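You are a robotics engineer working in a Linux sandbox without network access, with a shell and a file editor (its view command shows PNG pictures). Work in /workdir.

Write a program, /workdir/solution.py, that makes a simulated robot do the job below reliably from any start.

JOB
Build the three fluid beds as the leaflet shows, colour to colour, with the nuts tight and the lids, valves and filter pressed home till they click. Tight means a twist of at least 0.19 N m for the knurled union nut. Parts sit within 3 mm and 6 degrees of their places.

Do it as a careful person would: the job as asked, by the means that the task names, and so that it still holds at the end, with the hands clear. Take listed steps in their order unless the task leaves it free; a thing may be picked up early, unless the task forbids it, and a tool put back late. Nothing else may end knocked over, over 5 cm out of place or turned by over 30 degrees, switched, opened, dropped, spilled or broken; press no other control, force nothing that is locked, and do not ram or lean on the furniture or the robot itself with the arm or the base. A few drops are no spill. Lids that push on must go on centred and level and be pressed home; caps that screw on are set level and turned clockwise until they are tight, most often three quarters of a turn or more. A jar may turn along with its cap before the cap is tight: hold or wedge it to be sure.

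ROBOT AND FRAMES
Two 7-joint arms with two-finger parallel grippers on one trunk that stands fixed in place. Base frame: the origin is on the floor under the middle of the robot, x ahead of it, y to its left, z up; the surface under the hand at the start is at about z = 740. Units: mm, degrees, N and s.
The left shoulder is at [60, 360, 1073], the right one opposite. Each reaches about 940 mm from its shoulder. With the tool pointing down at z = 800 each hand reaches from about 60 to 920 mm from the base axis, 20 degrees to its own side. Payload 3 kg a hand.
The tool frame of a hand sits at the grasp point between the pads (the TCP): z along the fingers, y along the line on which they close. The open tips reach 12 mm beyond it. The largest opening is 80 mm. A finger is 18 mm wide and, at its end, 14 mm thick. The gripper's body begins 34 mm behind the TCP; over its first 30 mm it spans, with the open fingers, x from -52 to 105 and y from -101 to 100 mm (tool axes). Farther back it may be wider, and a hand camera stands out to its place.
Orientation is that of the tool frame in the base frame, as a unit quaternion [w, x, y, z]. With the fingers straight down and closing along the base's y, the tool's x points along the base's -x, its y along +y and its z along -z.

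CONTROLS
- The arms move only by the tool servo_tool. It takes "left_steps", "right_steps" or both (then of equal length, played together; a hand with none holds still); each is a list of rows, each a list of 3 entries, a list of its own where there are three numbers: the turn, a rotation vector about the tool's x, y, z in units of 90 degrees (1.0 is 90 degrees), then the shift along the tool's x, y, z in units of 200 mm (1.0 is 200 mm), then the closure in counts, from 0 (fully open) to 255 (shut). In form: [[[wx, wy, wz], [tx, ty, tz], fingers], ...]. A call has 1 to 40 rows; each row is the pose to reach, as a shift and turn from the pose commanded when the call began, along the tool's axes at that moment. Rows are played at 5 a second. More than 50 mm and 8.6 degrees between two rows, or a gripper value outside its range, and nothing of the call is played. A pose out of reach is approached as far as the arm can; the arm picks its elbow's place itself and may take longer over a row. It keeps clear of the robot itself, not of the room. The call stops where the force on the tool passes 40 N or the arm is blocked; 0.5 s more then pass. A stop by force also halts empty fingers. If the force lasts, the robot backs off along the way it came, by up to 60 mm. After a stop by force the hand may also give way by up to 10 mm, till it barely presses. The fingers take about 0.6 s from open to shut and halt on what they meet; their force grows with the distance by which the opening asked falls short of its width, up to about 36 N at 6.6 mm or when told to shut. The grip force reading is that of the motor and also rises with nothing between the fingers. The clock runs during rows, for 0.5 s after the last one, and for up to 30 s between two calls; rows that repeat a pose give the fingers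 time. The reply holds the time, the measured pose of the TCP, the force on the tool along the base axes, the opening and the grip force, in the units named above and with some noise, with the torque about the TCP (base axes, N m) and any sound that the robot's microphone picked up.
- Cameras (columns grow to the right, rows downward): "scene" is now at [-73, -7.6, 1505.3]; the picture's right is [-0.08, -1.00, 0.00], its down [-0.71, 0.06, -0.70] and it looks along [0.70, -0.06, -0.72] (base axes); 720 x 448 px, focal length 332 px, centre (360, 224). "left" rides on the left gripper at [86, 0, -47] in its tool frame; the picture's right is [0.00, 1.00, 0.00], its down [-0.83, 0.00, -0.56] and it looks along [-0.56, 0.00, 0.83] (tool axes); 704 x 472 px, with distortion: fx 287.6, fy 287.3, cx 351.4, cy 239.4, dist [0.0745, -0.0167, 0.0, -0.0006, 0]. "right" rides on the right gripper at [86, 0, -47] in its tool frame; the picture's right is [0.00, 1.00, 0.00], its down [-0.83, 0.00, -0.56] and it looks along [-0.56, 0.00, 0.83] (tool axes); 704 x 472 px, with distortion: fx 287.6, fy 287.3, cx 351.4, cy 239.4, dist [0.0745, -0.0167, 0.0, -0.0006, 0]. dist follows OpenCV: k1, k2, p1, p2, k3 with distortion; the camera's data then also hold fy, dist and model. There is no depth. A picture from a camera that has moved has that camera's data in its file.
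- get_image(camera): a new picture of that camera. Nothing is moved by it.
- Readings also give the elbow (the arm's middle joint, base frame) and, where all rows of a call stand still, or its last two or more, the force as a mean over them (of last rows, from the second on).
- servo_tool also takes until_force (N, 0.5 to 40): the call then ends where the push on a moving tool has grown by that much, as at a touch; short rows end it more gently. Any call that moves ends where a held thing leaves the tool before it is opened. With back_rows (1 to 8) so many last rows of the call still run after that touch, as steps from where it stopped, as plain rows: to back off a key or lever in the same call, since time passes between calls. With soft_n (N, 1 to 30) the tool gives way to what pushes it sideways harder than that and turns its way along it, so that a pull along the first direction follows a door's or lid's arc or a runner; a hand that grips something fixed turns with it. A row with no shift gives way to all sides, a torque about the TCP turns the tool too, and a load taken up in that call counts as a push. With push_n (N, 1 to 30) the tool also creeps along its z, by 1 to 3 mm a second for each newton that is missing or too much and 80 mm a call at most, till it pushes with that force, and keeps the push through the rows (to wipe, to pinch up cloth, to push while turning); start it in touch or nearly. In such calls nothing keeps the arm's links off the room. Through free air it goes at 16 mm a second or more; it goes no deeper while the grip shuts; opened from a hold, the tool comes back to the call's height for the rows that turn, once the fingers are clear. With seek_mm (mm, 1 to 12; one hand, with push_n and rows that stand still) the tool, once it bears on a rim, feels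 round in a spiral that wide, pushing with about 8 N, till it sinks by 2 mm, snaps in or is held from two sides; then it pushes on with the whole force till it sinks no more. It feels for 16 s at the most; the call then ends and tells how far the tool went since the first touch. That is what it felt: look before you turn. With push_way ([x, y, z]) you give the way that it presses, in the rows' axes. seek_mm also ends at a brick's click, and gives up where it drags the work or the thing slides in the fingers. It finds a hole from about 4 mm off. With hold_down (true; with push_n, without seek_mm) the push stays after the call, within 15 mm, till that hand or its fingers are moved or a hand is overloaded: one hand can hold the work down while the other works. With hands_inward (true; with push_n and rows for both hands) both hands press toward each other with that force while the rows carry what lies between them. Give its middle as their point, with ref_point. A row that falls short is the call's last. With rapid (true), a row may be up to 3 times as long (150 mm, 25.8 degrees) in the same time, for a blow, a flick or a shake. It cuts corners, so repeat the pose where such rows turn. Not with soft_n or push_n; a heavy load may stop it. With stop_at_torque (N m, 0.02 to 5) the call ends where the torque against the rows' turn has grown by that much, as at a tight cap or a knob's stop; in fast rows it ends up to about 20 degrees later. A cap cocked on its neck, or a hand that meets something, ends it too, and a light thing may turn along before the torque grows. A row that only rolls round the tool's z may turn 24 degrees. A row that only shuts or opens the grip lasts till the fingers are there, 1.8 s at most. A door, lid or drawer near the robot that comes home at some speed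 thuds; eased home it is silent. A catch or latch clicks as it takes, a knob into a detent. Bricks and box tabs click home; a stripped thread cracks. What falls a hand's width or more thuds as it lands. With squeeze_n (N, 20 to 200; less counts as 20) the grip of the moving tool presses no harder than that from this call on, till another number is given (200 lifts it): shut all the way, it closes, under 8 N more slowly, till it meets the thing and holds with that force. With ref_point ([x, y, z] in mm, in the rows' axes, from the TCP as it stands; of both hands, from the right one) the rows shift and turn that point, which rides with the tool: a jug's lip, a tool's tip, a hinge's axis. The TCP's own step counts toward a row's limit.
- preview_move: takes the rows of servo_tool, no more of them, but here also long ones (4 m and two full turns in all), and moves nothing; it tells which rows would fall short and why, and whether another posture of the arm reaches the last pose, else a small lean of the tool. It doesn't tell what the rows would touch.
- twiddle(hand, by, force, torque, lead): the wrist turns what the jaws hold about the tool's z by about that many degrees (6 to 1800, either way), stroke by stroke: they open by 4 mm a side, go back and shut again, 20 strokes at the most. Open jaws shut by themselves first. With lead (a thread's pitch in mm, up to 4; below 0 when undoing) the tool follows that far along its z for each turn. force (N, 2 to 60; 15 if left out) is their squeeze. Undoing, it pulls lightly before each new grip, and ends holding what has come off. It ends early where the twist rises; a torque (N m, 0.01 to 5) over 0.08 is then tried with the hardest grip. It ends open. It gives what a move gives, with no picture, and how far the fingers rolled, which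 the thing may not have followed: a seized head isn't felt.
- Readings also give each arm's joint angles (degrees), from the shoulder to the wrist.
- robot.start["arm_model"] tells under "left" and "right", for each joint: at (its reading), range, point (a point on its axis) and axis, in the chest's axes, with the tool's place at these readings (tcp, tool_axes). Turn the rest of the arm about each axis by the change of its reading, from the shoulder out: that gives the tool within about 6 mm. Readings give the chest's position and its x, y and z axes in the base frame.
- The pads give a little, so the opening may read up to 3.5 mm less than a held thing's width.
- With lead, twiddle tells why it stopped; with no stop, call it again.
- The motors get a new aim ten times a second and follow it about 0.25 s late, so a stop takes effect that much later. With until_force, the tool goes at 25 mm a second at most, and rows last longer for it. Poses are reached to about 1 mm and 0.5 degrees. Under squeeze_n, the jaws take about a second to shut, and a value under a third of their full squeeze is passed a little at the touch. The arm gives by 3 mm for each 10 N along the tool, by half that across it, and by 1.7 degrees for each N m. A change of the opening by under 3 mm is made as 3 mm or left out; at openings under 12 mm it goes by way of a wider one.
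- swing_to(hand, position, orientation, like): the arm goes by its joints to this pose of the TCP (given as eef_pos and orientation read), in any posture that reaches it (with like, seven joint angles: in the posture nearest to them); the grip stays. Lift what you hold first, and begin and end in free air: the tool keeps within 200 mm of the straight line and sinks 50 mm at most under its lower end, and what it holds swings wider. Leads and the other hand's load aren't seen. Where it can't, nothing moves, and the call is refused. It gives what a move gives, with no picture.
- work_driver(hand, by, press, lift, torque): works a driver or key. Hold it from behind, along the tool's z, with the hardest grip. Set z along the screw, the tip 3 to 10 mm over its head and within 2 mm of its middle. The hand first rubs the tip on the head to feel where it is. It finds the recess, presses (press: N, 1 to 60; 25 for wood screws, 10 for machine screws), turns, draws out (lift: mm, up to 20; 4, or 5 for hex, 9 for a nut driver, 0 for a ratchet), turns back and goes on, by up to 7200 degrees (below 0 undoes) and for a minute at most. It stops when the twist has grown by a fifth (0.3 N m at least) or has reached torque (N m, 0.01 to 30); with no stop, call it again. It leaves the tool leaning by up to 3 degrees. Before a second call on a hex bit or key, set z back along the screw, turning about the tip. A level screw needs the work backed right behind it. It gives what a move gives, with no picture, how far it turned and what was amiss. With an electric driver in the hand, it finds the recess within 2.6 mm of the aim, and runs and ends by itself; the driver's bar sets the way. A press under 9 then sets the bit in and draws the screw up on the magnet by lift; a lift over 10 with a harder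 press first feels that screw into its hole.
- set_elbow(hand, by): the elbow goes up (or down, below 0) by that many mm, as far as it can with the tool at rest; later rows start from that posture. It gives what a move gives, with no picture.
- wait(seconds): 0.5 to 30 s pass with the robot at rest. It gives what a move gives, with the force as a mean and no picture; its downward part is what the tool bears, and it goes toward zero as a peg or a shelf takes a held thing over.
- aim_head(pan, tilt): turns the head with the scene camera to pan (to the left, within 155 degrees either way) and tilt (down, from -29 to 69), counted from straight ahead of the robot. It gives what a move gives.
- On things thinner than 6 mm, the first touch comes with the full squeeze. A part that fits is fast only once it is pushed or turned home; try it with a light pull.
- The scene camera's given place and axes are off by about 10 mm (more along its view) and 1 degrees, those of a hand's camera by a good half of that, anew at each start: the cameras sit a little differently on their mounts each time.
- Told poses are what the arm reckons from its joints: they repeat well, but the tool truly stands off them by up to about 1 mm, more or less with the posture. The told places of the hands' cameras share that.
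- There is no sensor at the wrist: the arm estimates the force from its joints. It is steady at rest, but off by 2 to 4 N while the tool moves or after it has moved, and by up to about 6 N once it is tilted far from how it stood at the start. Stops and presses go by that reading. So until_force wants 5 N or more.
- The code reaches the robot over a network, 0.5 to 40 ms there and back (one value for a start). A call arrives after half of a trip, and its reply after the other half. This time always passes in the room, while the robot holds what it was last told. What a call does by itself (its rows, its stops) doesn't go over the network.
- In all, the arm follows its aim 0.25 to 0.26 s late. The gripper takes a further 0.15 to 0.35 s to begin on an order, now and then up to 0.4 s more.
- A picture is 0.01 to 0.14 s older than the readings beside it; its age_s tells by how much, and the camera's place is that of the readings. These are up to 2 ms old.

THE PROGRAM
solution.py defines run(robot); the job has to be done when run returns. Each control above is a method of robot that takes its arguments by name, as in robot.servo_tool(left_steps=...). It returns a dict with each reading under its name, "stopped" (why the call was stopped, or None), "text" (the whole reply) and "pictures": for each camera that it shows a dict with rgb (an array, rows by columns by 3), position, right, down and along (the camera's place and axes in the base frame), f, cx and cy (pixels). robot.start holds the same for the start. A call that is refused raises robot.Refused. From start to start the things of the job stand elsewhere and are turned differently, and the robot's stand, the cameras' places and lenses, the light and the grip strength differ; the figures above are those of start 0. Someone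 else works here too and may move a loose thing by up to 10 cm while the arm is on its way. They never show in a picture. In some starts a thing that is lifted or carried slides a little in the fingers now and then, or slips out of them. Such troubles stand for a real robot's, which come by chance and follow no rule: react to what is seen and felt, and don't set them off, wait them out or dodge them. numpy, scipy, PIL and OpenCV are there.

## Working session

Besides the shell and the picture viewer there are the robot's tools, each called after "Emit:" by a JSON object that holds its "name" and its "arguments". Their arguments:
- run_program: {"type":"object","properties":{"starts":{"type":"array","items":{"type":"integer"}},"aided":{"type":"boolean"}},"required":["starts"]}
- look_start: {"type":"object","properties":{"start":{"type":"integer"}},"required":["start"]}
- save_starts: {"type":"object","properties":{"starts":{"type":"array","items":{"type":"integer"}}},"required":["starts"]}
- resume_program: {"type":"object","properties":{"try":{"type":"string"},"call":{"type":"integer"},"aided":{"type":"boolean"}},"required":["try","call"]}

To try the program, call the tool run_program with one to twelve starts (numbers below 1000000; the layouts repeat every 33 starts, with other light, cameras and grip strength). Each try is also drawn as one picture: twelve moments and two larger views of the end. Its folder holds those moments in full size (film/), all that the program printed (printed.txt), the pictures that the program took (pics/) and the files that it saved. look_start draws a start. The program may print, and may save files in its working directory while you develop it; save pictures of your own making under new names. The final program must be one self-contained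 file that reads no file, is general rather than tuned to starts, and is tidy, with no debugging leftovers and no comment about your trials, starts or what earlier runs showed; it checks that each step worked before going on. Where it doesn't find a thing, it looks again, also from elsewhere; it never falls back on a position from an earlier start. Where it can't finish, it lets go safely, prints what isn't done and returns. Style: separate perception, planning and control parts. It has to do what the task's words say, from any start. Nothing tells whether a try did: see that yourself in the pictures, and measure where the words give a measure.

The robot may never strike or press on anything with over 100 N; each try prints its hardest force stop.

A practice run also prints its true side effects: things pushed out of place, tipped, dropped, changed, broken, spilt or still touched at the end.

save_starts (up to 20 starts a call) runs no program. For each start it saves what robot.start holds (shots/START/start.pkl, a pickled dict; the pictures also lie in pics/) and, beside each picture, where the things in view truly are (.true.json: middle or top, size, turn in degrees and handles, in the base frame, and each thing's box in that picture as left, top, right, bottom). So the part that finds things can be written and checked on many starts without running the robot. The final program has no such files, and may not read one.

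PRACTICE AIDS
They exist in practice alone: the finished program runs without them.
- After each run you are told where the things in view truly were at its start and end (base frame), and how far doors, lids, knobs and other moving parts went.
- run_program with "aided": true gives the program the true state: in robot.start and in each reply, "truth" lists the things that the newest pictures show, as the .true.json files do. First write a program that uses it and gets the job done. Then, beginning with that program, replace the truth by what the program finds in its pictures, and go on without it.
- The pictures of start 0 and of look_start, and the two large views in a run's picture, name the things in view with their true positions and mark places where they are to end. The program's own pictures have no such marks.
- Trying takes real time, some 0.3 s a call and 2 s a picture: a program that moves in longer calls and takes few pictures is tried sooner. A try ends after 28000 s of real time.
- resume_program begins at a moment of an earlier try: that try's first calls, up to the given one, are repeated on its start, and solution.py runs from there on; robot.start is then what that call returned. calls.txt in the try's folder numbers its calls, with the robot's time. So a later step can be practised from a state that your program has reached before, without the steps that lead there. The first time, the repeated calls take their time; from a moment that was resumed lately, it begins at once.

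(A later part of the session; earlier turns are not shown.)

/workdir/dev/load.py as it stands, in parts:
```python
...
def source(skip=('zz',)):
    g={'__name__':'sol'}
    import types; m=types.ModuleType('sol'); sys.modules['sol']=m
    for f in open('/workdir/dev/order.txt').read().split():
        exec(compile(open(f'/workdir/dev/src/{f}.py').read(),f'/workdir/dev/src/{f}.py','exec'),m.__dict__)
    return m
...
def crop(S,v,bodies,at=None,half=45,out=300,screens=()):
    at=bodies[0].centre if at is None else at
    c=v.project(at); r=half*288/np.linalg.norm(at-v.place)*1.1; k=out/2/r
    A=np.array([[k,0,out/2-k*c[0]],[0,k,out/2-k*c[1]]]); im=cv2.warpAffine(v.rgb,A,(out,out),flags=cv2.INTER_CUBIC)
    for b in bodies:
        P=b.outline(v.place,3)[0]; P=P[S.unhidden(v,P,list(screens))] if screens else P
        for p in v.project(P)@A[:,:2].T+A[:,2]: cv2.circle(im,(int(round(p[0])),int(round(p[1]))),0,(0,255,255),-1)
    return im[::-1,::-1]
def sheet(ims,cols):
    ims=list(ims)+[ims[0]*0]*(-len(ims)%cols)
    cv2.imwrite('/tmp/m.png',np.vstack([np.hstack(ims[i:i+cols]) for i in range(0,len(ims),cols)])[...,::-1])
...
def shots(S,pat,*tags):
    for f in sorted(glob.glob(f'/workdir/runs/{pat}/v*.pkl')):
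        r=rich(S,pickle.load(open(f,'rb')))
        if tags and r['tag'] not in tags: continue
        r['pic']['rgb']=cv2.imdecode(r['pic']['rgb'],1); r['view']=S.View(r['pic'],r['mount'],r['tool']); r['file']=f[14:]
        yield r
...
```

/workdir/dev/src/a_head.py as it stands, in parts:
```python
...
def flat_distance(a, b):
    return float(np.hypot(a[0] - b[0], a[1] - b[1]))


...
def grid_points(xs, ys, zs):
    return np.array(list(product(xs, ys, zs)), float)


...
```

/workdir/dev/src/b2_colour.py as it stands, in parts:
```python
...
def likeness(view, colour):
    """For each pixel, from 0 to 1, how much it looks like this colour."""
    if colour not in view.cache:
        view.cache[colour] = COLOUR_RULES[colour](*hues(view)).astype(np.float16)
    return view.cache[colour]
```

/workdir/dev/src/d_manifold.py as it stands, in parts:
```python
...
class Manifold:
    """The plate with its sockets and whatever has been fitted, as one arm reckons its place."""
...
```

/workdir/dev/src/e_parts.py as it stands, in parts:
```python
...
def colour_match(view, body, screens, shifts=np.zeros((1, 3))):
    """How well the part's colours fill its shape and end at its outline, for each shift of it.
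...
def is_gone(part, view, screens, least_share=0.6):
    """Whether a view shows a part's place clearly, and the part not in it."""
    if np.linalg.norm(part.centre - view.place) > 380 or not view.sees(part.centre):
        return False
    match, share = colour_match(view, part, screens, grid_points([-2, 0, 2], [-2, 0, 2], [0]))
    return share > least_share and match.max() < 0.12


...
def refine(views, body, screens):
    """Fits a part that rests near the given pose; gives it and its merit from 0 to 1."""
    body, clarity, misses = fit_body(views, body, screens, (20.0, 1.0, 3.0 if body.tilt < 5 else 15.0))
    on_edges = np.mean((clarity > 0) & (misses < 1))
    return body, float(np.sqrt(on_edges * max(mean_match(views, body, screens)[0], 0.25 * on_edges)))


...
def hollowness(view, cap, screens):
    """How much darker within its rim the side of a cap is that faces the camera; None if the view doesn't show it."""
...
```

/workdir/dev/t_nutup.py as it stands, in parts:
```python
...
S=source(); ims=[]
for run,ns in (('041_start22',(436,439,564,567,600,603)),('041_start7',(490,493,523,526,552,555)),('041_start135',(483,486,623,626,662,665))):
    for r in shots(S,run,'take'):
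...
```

Emit:
{"name": "run_program", "arguments": {"starts": [135,22,7,13], "aided": true}}

```text
start 135: the program ran to its end; ended at 876 s after 479 calls; force stops 0; side effects: fb nut1 is still touched; picture: runs/042_start135/film.png
truly, at the start (base frame, mm): porous disc middle [501.0, 86.0, 745.0], turned -43.0 degrees; sealing ring middle [816.0, 162.0, 744.0], turned -78.0 degrees; powder tube middle [643.0, -273.0, 771.0], turned -3.0 degrees; porous disc middle [673.0, 226.0, 745.0], turned -167.0 degrees; sealing ring middle [704.0, 124.0, 744.0], turned 79.0 degrees; powder tube middle [389.0, -112.0, 771.0], turned -161.0 degrees; porous disc middle [623.0, 332.0, 745.0], turned -62.0 degrees; sealing ring middle [519.0, -51.0, 744.0], turned 0.0 degrees; powder tube middle [508.0, -161.0, 771.0], turned 42.0 degrees; knurled union nut middle [691.0, -445.0, 749.0], turned 134.0 degrees; dust lid middle [592.0, 197.0, 747.0], turned 139.0 degrees; needle valve middle [680.0, 27.0, 748.0], turned -48.0 degrees; knurled union nut middle [535.0, -247.0, 749.0], turned 177.0 degrees; dust lid middle [753.0, 51.0, 747.0], turned -34.0 degrees; needle valve middle [869.0, -337.0, 748.0], turned -145.0 degrees; knurled union nut middle [769.0, -341.0, 749.0], turned 157.0 degrees
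truly, at the end (base frame, mm): 
Trying again: the nut can't be taken as planned.
Trying again: there is no free way for the left hand.
Trying again: there is no free place for the nut.
Trying again: there is no free place for the nut.
Trying again: there is no free place for the nut.
Trying again: there is no free place for the nut.
Trying again: there is no free place for the nut.
Trying again: there is no free place for the nut.
Trying again: there is no free place for the nut.
Trying again: there is no free place for the nut.
Trying again: there is no free place for the nut.
Stopped: there is no free place for the nut. Not done: fit nut (3), fit purple lid (1), fit green lid (1), fit orange lid (1), fit valve (3), fit filter (1).
real 1355 cpu 379

start 22: the program ran to its end; ended at 2904 s after 1687 calls; force stops 0; side effects: none; picture: runs/042_start22/film.png
truly, at the start (base frame, mm): porous disc middle [628.0, 396.0, 745.0], turned 163.0 degrees; sealing ring middle [710.0, 367.0, 744.0], turned -2.0 degrees; powder tube middle [684.0, -290.0, 771.0], turned 59.0 degrees; porous disc middle [569.0, 116.0, 745.0], turned -168.0 degrees; sealing ring middle [655.0, 293.0, 744.0], turned -21.0 degrees; powder tube middle [521.0, -421.0, 771.0], turned -133.0 degrees; porous disc middle [907.0, 329.0, 745.0], turned -158.0 degrees; sealing ring middle [406.0, 238.0, 744.0], turned -102.0 degrees; powder tube middle [599.0, -238.0, 771.0], turned -166.0 degrees; knurled union nut middle [421.0, -302.0, 749.0], turned 17.0 degrees; dust lid middle [760.0, 144.0, 747.0], turned 137.0 degrees; needle valve middle [923.0, 264.0, 748.0], turned 8.0 degrees; knurled union nut middle [880.0, -388.0, 749.0], turned 47.0 degrees; dust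 lid middle [767.0, 269.0, 747.0], turned -104.0 degrees; needle valve middle [661.0, 195.0, 748.0], turned 158.0 degrees; knurled union nut middle [518.0, -138.0, 749.0], turned -150.0 degrees
truly, at the end (base frame, mm): powder tube middle [677.0, 130.0, 820.0], turned 30.0 degrees; powder tube middle [677.0, 35.0, 820.0], turned -148.0 degrees; powder tube middle [677.0, -60.0, 820.0], turned 164.0 degrees; knurled union nut middle [677.0, 130.0, 792.0], turned -170.0 degrees; dust lid middle [677.0, 130.0, 847.0], turned 168.0 degrees; needle valve middle [613.0, 35.0, 777.0], turned -168.0 degrees; knurled union nut middle [677.0, -60.0, 792.0], turned 33.0 degrees; dust lid middle [677.0, 35.0, 847.0], turned 110.0 degrees; needle valve middle [613.0, 130.0, 777.0], turned 155.0 degrees; knurled union nut middle [677.0, 35.0, 792.0], turned 161.0 degrees; dust lid middle [677.0, -60.0, 847.0], turned -116.0 degrees; needle valve middle [613.0, -60.0, 777.0], turned -126.0 degrees; air filter middle [643.0, -123.0, 787.0], turned -180.0 degrees
Trying again: there is no free way for the left hand.
Trying again: the nut can't be taken as planned.
Trying again: the nut can't be taken as planned.
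Trying again: the green lid can't be taken as planned.
Trying again: the green lid is no longer where it was.
Trying again: the orange lid can't be taken as planned.
Trying again: the orange lid is no longer where it was.
Trying again: the orange lid is no longer where it was.
Trying again: the orange lid is no longer where it was.
The three fluid beds are built.
real 3347 cpu 470

start 7: the program ran to its end; ended at 3055 s after 1690 calls; force stops 1, the hardest at 43 N; side effects: none; picture: runs/042_start7/film.png
truly, at the start (base frame, mm): porous disc middle [692.0, 398.0, 745.0], turned 123.0 degrees; sealing ring middle [565.0, 339.0, 744.0], turned 69.0 degrees; powder tube middle [783.0, -365.0, 771.0], turned -88.0 degrees; porous disc middle [433.0, 237.0, 745.0], turned 135.0 degrees; sealing ring middle [676.0, 185.0, 744.0], turned -81.0 degrees; powder tube middle [469.0, -421.0, 771.0], turned -5.0 degrees; porous disc middle [504.0, 156.0, 745.0], turned 104.0 degrees; sealing ring middle [874.0, 238.0, 744.0], turned 142.0 degrees; powder tube middle [410.0, -127.0, 771.0], turned 179.0 degrees; knurled union nut middle [466.0, -239.0, 749.0], turned -112.0 degrees; dust lid middle [742.0, 269.0, 747.0], turned -95.0 degrees; needle valve middle [588.0, 148.0, 748.0], turned 14.0 degrees; knurled union nut middle [677.0, -444.0, 749.0], turned 81.0 degrees; dust lid middle [881.0, 316.0, 747.0], turned 110.0 degrees; needle valve middle [763.0, -268.0, 748.0], turned 104.0 degrees; knurled union nut middle [655.0, -227.0, 749.0], turned -145.0 degrees
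truly, at the end (base frame, mm): powder tube middle [627.0, 80.0, 820.0], turned -103.0 degrees; powder tube middle [627.0, -14.0, 820.0], turned -20.0 degrees; powder tube middle [627.0, -110.0, 820.0], turned 119.0 degrees; knurled union nut middle [627.0, 80.0, 792.0], turned -138.0 degrees; dust lid middle [627.0, 80.0, 847.0], turned 81.0 degrees; needle valve middle [563.0, 80.0, 777.0], turned 146.0 degrees; knurled union nut middle [627.0, -110.0, 792.0], turned 111.0 degrees; dust lid middle [627.0, -14.0, 847.0], turned -108.0 degrees; needle valve middle [563.0, -110.0, 777.0], turned 165.0 degrees; knurled union nut middle [627.0, -15.0, 792.0], turned 137.0 degrees; dust lid middle [627.0, -110.0, 847.0], turned 140.0 degrees; needle valve middle [564.0, -15.0, 777.0], turned -165.0 degrees; air filter middle [593.0, -173.0, 787.0], turned -138.0 degrees
Trying again: the nut can't be taken as planned.
Trying again: there is no free way for the left hand.
Trying again: the nut can't be taken as planned.
Trying again: the purple lid can't be taken as planned.
Trying again: the purple lid is no longer where it was.
Trying again: the green lid is no longer where it was.
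Trying again: the orange lid can't be taken as planned.
Trying again: the orange lid is no longer where it was.
Trying again: the orange lid is no longer where it was.
Trying again: the orange lid is no longer where it was.
Trying again: the orange lid is no longer where it was.
The three fluid beds are built.
real 3515 cpu 515

start 13: the program ran to its end; ended at 1512 s after 679 calls; force stops 0; side effects: none; picture: runs/042_start13/film.png
truly, at the start (base frame, mm): porous disc middle [384.0, 113.0, 745.0], turned 97.0 degrees; sealing ring middle [597.0, 282.0, 744.0], turned -28.0 degrees; powder tube middle [632.0, -275.0, 771.0], turned -167.0 degrees; porous disc middle [644.0, 367.0, 745.0], turned 170.0 degrees; sealing ring middle [530.0, 375.0, 744.0], turned -117.0 degrees; powder tube middle [721.0, -368.0, 771.0], turned 126.0 degrees; porous disc middle [737.0, 280.0, 745.0], turned 171.0 degrees; sealing ring middle [827.0, 203.0, 744.0], turned 150.0 degrees; powder tube middle [648.0, -460.0, 771.0], turned 71.0 degrees; knurled union nut middle [451.0, -311.0, 749.0], turned -162.0 degrees; dust lid middle [753.0, 65.0, 747.0], turned -9.0 degrees; needle valve middle [544.0, 348.0, 748.0], turned 109.0 degrees; knurled union nut middle [438.0, -116.0, 749.0], turned 20.0 degrees; dust lid middle [467.0, 113.0, 747.0], turned 30.0 degrees; needle valve middle [580.0, 180.0, 748.0], turned 149.0 degrees; knurled union nut middle [717.0, -278.0, 749.0], turned -106.0 degrees
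truly, at the end (base frame, mm): powder tube middle [627.0, 80.0, 820.0], turned 163.0 degrees; powder tube middle [628.0, -15.0, 820.0], turned 111.0 degrees; powder tube middle [627.0, -110.0, 820.0], turned 56.0 degrees; knurled union nut middle [627.0, 80.0, 801.0], turned -64.0 degrees; dust lid middle [385.0, -216.0, 748.0], turned -140.0 degrees; needle valve middle [544.0, 350.0, 748.0], turned 110.0 degrees; knurled union nut middle [425.0, 106.0, 770.0], turned -61.0 degrees; dust lid middle [485.0, 186.0, 748.0], turned -102.0 degrees; needle valve middle [580.0, 180.0, 748.0], turned 149.0 degrees; knurled union nut middle [717.0, -278.0, 749.0], turned -106.0 degrees; dust lid middle [387.0, -15.0, 748.0], turned -81.0 degrees; needle valve middle [737.0, -457.0, 748.0], turned -57.0 degrees; air filter middle [831.0, -234.0, 753.0], turned -22.0 degrees
Trying again: the nut can't be taken as planned.
Trying again: the nut can't be taken as planned.
Trying again: the nut is no longer where it was.
Trying again: the nut is no longer where it was.
Trying again: the nut is no longer where it was.
Trying again: the nut is no longer where it was.
Trying again: the nut is no longer where it was.
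Trying again: the nut is no longer where it was.
Trying again: the nut is no longer where it was.
Trying again: the nut is no longer where it was.
Trying again: the nut is no longer where it was.
Trying again: the nut is no longer where it was.
Stopped: the nut is no longer where it was. Not done: fit nut (2), fit purple lid (1), fit green lid (1), fit orange lid (1), fit valve (3), fit filter (1), tighten nut (1).
real 2133 cpu 716
```

```bash
cd /workdir; f(){ grep -vE " \. |look |comb|measure|CKPT|persist|grip " runs/042_start$1/log.txt | sed 's/  */ /g; s/\[ /[/g; s/ \]/]/g' | cut -c1-130 | awk -v a=$2 -v b=$3 '$1>=a && $1<=b' | uniq -f2 | head -${4:-40}; }; echo == 135; f 135 440 500 22; echo == 13; n=$(grep -m1 "TROUBLE the nut is no longer" runs/042_start13/log.txt | awk '{print $1}'); grep "TROUBLE" runs/042_start13/log.txt | awk '{print $1}' | tr '\n' ' '; f 13 520 640 44
```

```text
== 135
 447 789 -> nut [483.5 223.3 749.6] t180 h-180 
 447 789 TROUBLE the nut can't be taken as planned
 447 789 find_missing
 447 789 fit nut [0. 95. 23.7] t0 h0
 447 789 set_aside nut [483.5 223.3 749.6] t180 h-180
 447 789 take nut [483.5 223.3 749.6] t180 h-180 
 449 792 -> nut [483.4 223.2 749.6] t180 h-180 
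 452 795 -> nut [483.6 223. 749.6] t180 h-180 
 457 809 held nut [-4.4 0. 7.3] t45 h-180 left yaw -30 lean -45 open 71
 457 809 put_down
 457 809 NOWAY 6 s
 460 820 NOWAY 5 s
 464 830 TROUBLE there is no free way for the left hand
 465 832 put_down
 465 832 TROUBLE there is no free place for the nut
 466 835 put_down
 466 835 TROUBLE there is no free place for the nut
 467 839 put_down
 467 839 TROUBLE there is no free place for the nut
 468 842 put_down
 468 842 TROUBLE there is no free place for the nut
 469 846 put_down
== 13
130 441 500 520 535 547 556 564 573 588 604 610 616 638 666 675  520 992 TROUBLE the nut is no longer where it was
 520 992 find_missing
 520 992 look_round [424.8 106.7 768.9]
 530 1011 fit nut [0. 0. 23.7] t0 h0
 530 1011 set_aside nut [424.2 105.8 768.9] t89 h29
 530 1011 take nut [424.2 105.8 768.9] t89 h29 
 532 1043 -> nut [424.5 106.4 768.9] t90 h29 true [425.0, 106.0, 770.0] tilt 90 err [-0.5 0.4 -1.1]
 535 1047 TROUBLE the nut is no longer where it was
 535 1047 find_missing
 535 1047 look_round [424.5 106.4 768.9]
 542 1062 fit nut [0. 0. 23.7] t0 h0
 542 1062 set_aside nut [424.3 105.7 768.8] t89 h29
 542 1062 take nut [424.3 105.7 768.8] t89 h29 
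 544 1094 -> nut [424.7 106.4 768.9] t90 h29 true [425.0, 106.0, 770.0] tilt 90 err [-0.3 0.4 -1.1]
 547 1098 TROUBLE the nut is no longer where it was
 547 1098 find_missing
 547 1098 look_round [424.7 106.4 768.9]
 554 1112 fit nut [0. 0. 23.7] t0 h0
 554 1112 set_aside nut [619.8 -56. 858.4] t165 h104
 554 1112 take nut [619.8 -56. 858.4] t165 h104 
 556 1145 TROUBLE the nut is no longer where it was
 556 1145 find_missing
 556 1145 check orange tube [0. -95. 52.] t0 h0
 556 1145 inspect orange tube [0. -95. 52.] t0 h0
 558 1151 seen orange tube [626.7 -109.7 818.9] t1 h38 rise -0.6 true [627.0, -110.0, 820.0] tilt 0 err [-0.3 0.3 -1.1]
 558 1151 fit nut [0. 0. 23.7] t0 h0
 558 1151 set_aside nut [651.1 18.3 796.9] t100 h-180
 558 1151 look_round [651.1 18.3 796.9]
 564 1161 TROUBLE the nut is no longer where it was
 564 1161 find_missing
 564 1161 check nut [0. 0. 23.7] t0 h0
 564 1161 inspect nut [0. 0. 32.7] t0 h0
 573 1178 TROUBLE the nut is not in its seat
 573 1178 look_round [651.1 18.3 796.9]
 583 1223 fit nut [0. 0. 23.7] t0 h0
 583 1223 set_aside nut [424. 106.1 769.] t90 h29
 583 1223 take nut [424. 106.1 769.] t90 h29 
 585 1232 -> nut [424.4 106.5 768.9] t90 h29 true [425.0, 106.0, 770.0] tilt 90 err [-0.6 0.5 -1.1]
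 588 1237 TROUBLE the nut is no longer where it was
 588 1237 find_missing
 588 1237 look_round [424.4 106.5 768.9]
 595 1252 fit nut [0. 0. 23.7] t0 h0
 595 1252 take nut [619.9 -56.4 858.6] t15 h-82 
 604 1296 TROUBLE the nut is no longer where it was
```

```bash
cd /workdir; grep -B4 -A2 "passed its limit" runs/042_start7/log.txt | sed 's/  */ /g; s/\[ /[/g' | cut -c1-190; for s in 22 7; do echo == $s; grep -E "TROUBLE|(take|->|held|put_down) +orange lid|NOWAY" runs/042_start$s/log.txt | sed 's/  */ /g; s/\[ /[/g; s/ \]/]/g' | cut -c1-120 | awk '$1>1150' | head -34; done; sed -n 458,536p dev/src/g_plan.py
```

```text
 315 561 measure ring [873.6 237.8 744.3] t0 h0 left
 315 561 -> ring [873.5 238. 744.3] t0 h0 
 315 561 grip ring [873.5 238. 744.3] t0 h0 
 316 563 . servo l 10 until_f [860.6 224.5 756.4] F [-0.1 0. 0.3] Mz -0.1 w 19.0 q [11 68 -5 61 26 37 -54] 
 317 565 . servo l 2 [860.6 224.9 760.2] F [-1. -0.6 4.5] Mz -0.05 w 3.7 q [11 68 -5 62 26 37 -54] STOP stopped in row 1 (left hand): the force on the tool passed its limit at 43 N (the read
 318 567 . servo l 3 until_f [860.5 224.9 787.4] F [0.6 -1. 0.4] Mz -0.11 w 3.7 q [12 64 -5 64 26 38 -54] 
 318 567 held ring [5.6 18.5 15. ] t160 h180 left yaw -45 lean 20 open 19
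== 22
1330 2302 TROUBLE the green lid can't be taken as planned
1349 2333 TROUBLE the green lid is no longer where it was
1407 2426 take orange lid [480.8 -22.1 747.5] t0 h0 
1416 2441 -> orange lid [479.6 -21.7 748.4] t180 h-180 true [677.0, 35.0, 847.0] tilt 0 err [-197.4 -56.7 -98.6]
1416 2441 TROUBLE the orange lid can't be taken as planned
1416 2441 take orange lid [479.6 -21.7 748.4] t180 h-180 
1418 2443 -> orange lid [480. -21.1 752.2] t170 h32 true [677.0, 35.0, 847.0] tilt 0 err [-197. -56.1 -94.8]
1421 2447 -> orange lid [480. -21. 753.2] t168 h36 true [677.0, 35.0, 847.0] tilt 0 err [-197. -56. -93.8]
1425 2455 held orange lid [-5. -0. 9.8] t56 h-180 right yaw 51 lean -45 open 59
1429 2466 take orange lid [477.2 -84.3 764.4] t90 h-0 
1432 2472 TROUBLE the orange lid is no longer where it was
1432 2472 take orange lid [510.5 -98.1 748.7] t175 h-40 
1434 2478 -> orange lid [510.7 -98. 748.4] t180 h-180 true [677.0, 35.0, 847.0] tilt 0 err [-166.3 -133. -98.6]
1437 2482 -> orange lid [510.3 -97.9 748.4] t180 h-180 true [677.0, 35.0, 847.0] tilt 0 err [-166.7 -132.9 -98.6]
1441 2489 held orange lid [-6.2 0. 8.9] t45 h180 right yaw -240 lean -45 open 59
1445 2500 take orange lid [477.1 -84.1 764.4] t90 h-30 
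1448 2506 TROUBLE the orange lid is no longer where it was
1448 2506 take orange lid [501.4 -98. 748.4] t174 h-23 
1450 2510 -> orange lid [501.6 -97.5 752.] t171 h18 true [677.0, 35.0, 847.0] tilt 0 err [-175.4 -132.5 -95.]
1453 2514 -> orange lid [501.2 -97.8 748.4] t180 h-180 true [677.0, 35.0, 847.0] tilt 0 err [-175.8 -132.8 -98.6]
1457 2521 held orange lid [-5.9 -0. 8.4] t45 h180 right yaw 30 lean -45 open 59
1461 2530 take orange lid [477.4 -83.7 764.4] t90 h-30 
1464 2536 TROUBLE the orange lid is no longer where it was
1464 2536 take orange lid [502.5 -108.9 748.7] t176 h-41 
1469 2544 -> orange lid [502.8 -108.1 748.4] t180 h-180 true [677.0, 35.0, 847.0] tilt 0 err [-174.2 -143.1 -98.6]
1472 2547 -> orange lid [502.7 -108.6 748.4] t180 h-180 true [677.0, 35.0, 847.0] tilt 0 err [-174.3 -143.6 -98.6]
1477 2556 held orange lid [-6. 0. 8.3] t45 h180 right yaw 30 lean -45 open 59
1481 2565 take orange lid [477.6 -84.9 764.4] t90 h-30 
1484 2570 -> orange lid [478.8 -88.4 764.4] t90 h-31 true [677.0, 35.0, 847.0] tilt 0 err [-198.2 -123.4 -82.6]
1487 2574 -> orange lid [478.7 -88.5 764.4] t90 h-31 true [677.0, 35.0, 847.0] tilt 0 err [-198.3 -123.5 -82.6]
1491 2582 held orange lid [-1.6 0. 4.1] t135 h180 right yaw -31 lean -45 open 59
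1495 2590 take orange lid [477.5 -85.2 748.5] t0 h163 
1498 2596 -> orange lid [478.6 -81.4 748.4] t0 h0 true [677.0, 35.0, 847.0] tilt 0 err [-198.4 -116.4 -98.6]
1501 2599 -> orange lid [478.5 -81.8 748.4] t0 h0 true [677.0, 35.0, 847.0] tilt 0 err [-198.5 -116.8 -98.6]
== 7
1245 2245 TROUBLE the purple lid can't be taken as planned
1262 2274 TROUBLE the purple lid is no longer where it was
1322 2380 TROUBLE the green lid is no longer where it was
1372 2461 take orange lid [423.4 159.4 748.5] t0 h0 
1374 2464 -> orange lid [421.7 158.8 747.8] t180 h-180 true [627.0, 80.0, 847.0] tilt 0 err [-205.3 78.8 -99.2]
1374 2464 TROUBLE the orange lid can't be taken as planned
1374 2464 take orange lid [421.7 158.8 747.8] t180 h-180 
1376 2466 -> orange lid [421.6 159. 747.8] t180 h-180 true [627.0, 80.0, 847.0] tilt 0 err [-205.4 79. -99.2]
1379 2470 -> orange lid [422. 159.2 747.8] t180 h-180 true [627.0, 80.0, 847.0] tilt 0 err [-205. 79.2 -99.2]
1385 2480 held orange lid [-5.8 -0. 9.] t45 h-180 left yaw -45 lean -45 open 59
1389 2490 take orange lid [427.9 104.2 763.9] t90 h30 
1392 2495 TROUBLE the orange lid is no longer where it was
1392 2495 take orange lid [452.8 118.3 748.] t172 h31 
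1394 2501 -> orange lid [452.3 118.4 747.8] t180 h-180 true [627.0, 80.0, 847.0] tilt 0 err [-174.7 38.4 -99.2]
1397 2505 -> orange lid [452.5 117.8 747.8] t180 h-180 true [627.0, 80.0, 847.0] tilt 0 err [-174.5 37.8 -99.2]
1400 2511 held orange lid [-5.9 -0. 8.5] t45 h-180 left yaw -120 lean -45 open 59
1404 2524 take orange lid [427.5 104.2 763.8] t90 h30 
1407 2530 TROUBLE the orange lid is no longer where it was
1407 2530 take orange lid [461.8 112.5 748.3] t176 h20 
1409 2537 -> orange lid [461.7 112.3 747.8] t180 h-180 true [627.0, 80.0, 847.0] tilt 0 err [-165.3 32.3 -99.2]
1412 2540 -> orange lid [461.8 112.4 747.8] t180 h-180 true [627.0, 80.0, 847.0] tilt 0 err [-165.2 32.4 -99.2]
1416 2548 held orange lid [-6. -0. 9.2] t45 h180 left yaw -120 lean -45 open 59
1420 2562 take orange lid [427.8 104.4 763.9] t90 h30 
1423 2567 TROUBLE the orange lid is no longer where it was
1423 2567 take orange lid [451.8 117.7 747.8] t168 h25 
1426 2574 -> orange lid [451.1 117.8 747.8] t180 h-180 true [627.0, 80.0, 847.0] tilt 0 err [-175.9 37.8 -99.2]
1429 2578 -> orange lid [451.1 117. 747.8] t180 h-180 true [627.0, 80.0, 847.0] tilt 0 err [-175.9 37. -99.2]
1434 2586 held orange lid [-6.2 -0. 9.] t45 h-180 left yaw -135 lean -45 open 59
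1439 2601 take orange lid [427.6 104.3 763.9] t90 h30 
1442 2606 TROUBLE the orange lid is no longer where it was
1442 2606 take orange lid [451.4 117.9 748.1] t172 h37 
1444 2609 -> orange lid [451.8 117.8 751.5] t171 h23 true [627.0, 80.0, 847.0] tilt 0 err [-175.2 37.8 -95.5]
1447 2613 -> orange lid [451.5 117.9 747.8] t180 h-180 true [627.0, 80.0, 847.0] tilt 0 err [-175.5 37.9 -99.2]
1451 2621 held orange lid [-5.7 0. 8.9] t45 h-180 left yaw 15 lean -45 open 59

    def overlook(self, side, target, distance, yaw, lean):
        """A pose, as near to the wish as may be, from which the hand's camera looks down on a point."""
        solids = self.bench.solids(side)
        for more, extra, spin in product((0, 15, -15, 30, -30, 45, -55), (0, 50, 110), (0, 45, -45, 90, -90, 180)):
            position, rotation = view_pose(target, distance + extra, yaw + spin, np.clip(lean + more, -50, 50))
            if (self.reaches[side].allows(position, rotation, 7) and self.comfortable(side, position, rotation)
                    and clearance(hand_at(position, rotation, 80), solids) > 15):
                return position, rotation
        raise Trouble("a place on the table can't be looked at")

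    def hazard(self, side, points):
        """How bad it would be if a part fell at these places: on other things, into a socket or off the table."""
        bench, patch = self.bench, Map(self.bench.low, self.bench.high, 10.0)
        ground = patch.points + (bench.manifold(side).table + 5) * UP
        x, y, _ = np.moveaxis(bench.frames[side].from_base(ground), -1, 0)
        hazard = (3 * ramp(np.min([solid.distance(ground) for solid in bench.solids(side)], 0), 40, 20)
                  + 12 * ramp(np.min([np.hypot(x, y - socket) for socket in SOCKET_Y], 0), 70, 40)
                  + 4 * ramp(bench.clutter.to_edge[bench.clutter.patch.index(ground)], 180, 80))
        return hazard[patch.index(points)]

    def courses(self, side, start, goal, laden):
        """Ways across the table, the best first: straight, or by a corner at which the hand turns, upright if far."""
        (p0, r0), (p1, r1) = start, goal
        if laden:
            p0, p1 = (at_height(end, min(p0[2], p1[2])) for end in (p0, p1))
        middle = (p0 + p1) / 2
        corners = Map(np.minimum(p0, p1) - 180, np.maximum(p0, p1) + 200, 45.0).points.reshape(-1, 3)
        corners = np.vstack([middle, corners + middle[2] * UP])
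        ends, shares = np.array([p0, p1])[:, None], np.linspace(0.02, 0.98, 25)[:, None, None, None]
        hazard = self.hazard(side, ends + shares * (corners - ends)).mean(0) if laden else 0
        cost = (np.linalg.norm(corners - ends, axis=2) * (1 + hazard)).sum(0)
        cost[0] -= 60
        yaws = tool_yaw(r0), tool_yaw(r1)
        turning = [r0] + [tool_rotation(yaw) for yaw in yaws if abs(wrap(yaws[1] - yaws[0])) > 50] + [r1]
        for index in np.argsort(cost)[:90]:
            yield [(p0, r0)] + [(corners[index], rotation) for rotation in turning if index] + [(p1, r1)]

    def raised(self, side, poses, angles, cloud, sag):
        """The poses, lifted so that the forearm and these points of the tool, which may sag, clear all; or None."""
        solids, reach, heights, lift = self.bench.solids(side), self.reaches[side], [], 0
        solids.remove(self.bench.wall)
        for (position, rotation), joints in zip(poses, angles):
            room = min(12.0, 1 + 0.2 * min(flat_distance(position, poses[end][0]) for end in (0, -1)))
            points, forearm = cloud @ rotation.T + position, reach.forearm(joints)
            lowest = min(points[:, 2].min(), forearm[:, 2].min() - reach.FOREARM_RADIUS)
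            lift = max(lift - 16, TABLE_Z + 4 + sag - lowest, 0)
            while (clearance(points + lift * UP, solids) < room or clearance(points + (lift - sag) * UP, solids) <= 0
                   or clearance(forearm + lift * UP, solids, 99) < reach.FOREARM_RADIUS + room):
                lift += 8
                if lift > 200:
                    return None
            heights.append(position[2] + lift)
        apart = np.abs(np.subtract.outer(range(len(poses)), range(len(poses))))
        heights = (heights - 14 * np.maximum(apart - 1, 0)).max(1)
        poses = [(at_height(position, z), rotation) for (position, rotation), z in zip(poses, heights)]
        return poses if all(reach.allows(*pose, -5) for pose in poses) else None

    def can_follow(self, side, angles):
        """Whether the joints keep off their stops and within their pace, and the forearm off the wall."""
        reach = self.reaches[side]
        to_wall = [self.bench.wall.beyond(reach.forearm(joints)).min() for joints in angles]
        to_stops = reach.margin(angles)
        return (min(to_wall) > min(WALL_ROOM, to_wall[0] - 1) and to_stops.min() > min(2, to_stops[0] - 1)
                and np.abs(np.diff(angles, axis=0)).max() < WRIST_PACE)

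    def route(self, side, joints, start, goal, opening, held):
        """Waypoints by which the arm gets to a pose without touching anything, or None."""
        reach, sag = self.reaches[side], SLIDE_ROOM if held else 10.0
        cloud = np.vstack([hand_points(round(opening))] + ([held.rim_points()] if held else []))
        for stops in self.courses(side, start, goal, held is not None):
            poses = stops[:1] + reach.through(stops, 12 if held else 17, 3.9)
            if all(reach.allows(*pose, -40) for pose in poses):
                angles = reach.track(joints, reach.between(start, poses[0], 40, 8) + poses)[-len(poses):]
                if reach.margin(angles).min() > -15 and (poses := self.raised(side, poses, angles, cloud, sag)):
                    waypoints = poses[:-1:2] + [poses[-1], goal]
                    if self.can_follow(side, reach.track(joints, [start] + reach.through([start] + waypoints, 40, 8))):
                        return waypoints
        return None
```

```bash
cd /workdir/dev; cat > t_edge.py <<'E'
from load import *
S=source(); ims=[]
for run,ns in (('042_start13',(520,532,535,585,588)),('041_start7',(233,))):
  for r in shots(S,run,'take'):
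    if r['n'] in ns:
        p=r['subject']; sc=[S.Manifold(r['frame'],r['fitted'])]+[b for b in r['loose'] if 5<S.flat_distance(b.centre,p.centre)]
        m,sh=S.colour_match(r['view'],p,sc,S.grid_points([-2,0,2],[-2,0,2],[0]))
        print(r['n'],p.centre,'match',m.max().round(2),'share',round(sh,2),'gone',S.is_gone(p,r['view'],sc),'merit',round(S.refine([r['view']],p,sc)[1],2),'flipped',round(S.refine([r['view']],S.replace(p,axis=-p.axis),sc)[1],2),S.hollowness(r['view'],p,sc))
        ims.append(crop(S,r['view'],[p],half=45,out=250))
        v=r['view']; g=S.likeness(v,'grey').astype(np.float32); keep=v.rgb; v.rgb=np.repeat((g*255).astype(np.uint8)[...,None],3,2); ims.append(crop(S,v,[],at=p.centre,half=45,out=250)); v.rgb=keep
sheet(ims,6)
E
python t_edge.py
```

```text
520 [424.8  106.65 768.94] match -0.09 share 1.0 gone True merit 0.4 flipped 0.26 0.024483897493475126
532 [424.2  105.84 768.9 ] match 0.89 share 1.0 gone False merit 0.88 flipped 0.89 None
535 [424.49 106.43 768.94] match -0.09 share 1.0 gone True merit 0.4 flipped 0.25 0.01985310802447371
585 [423.96 106.13 769.  ] match 0.87 share 1.0 gone False merit 0.92 flipped 0.92 None
588 [424.37 106.51 768.94] match -0.08 share 1.0 gone True merit 0.38 flipped 0.26 0.018918994652277643
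233 [ 449.25 -236.49  769.7 ] match 0.0 share 1.0 gone True merit 0.18 flipped 0.11 None
```

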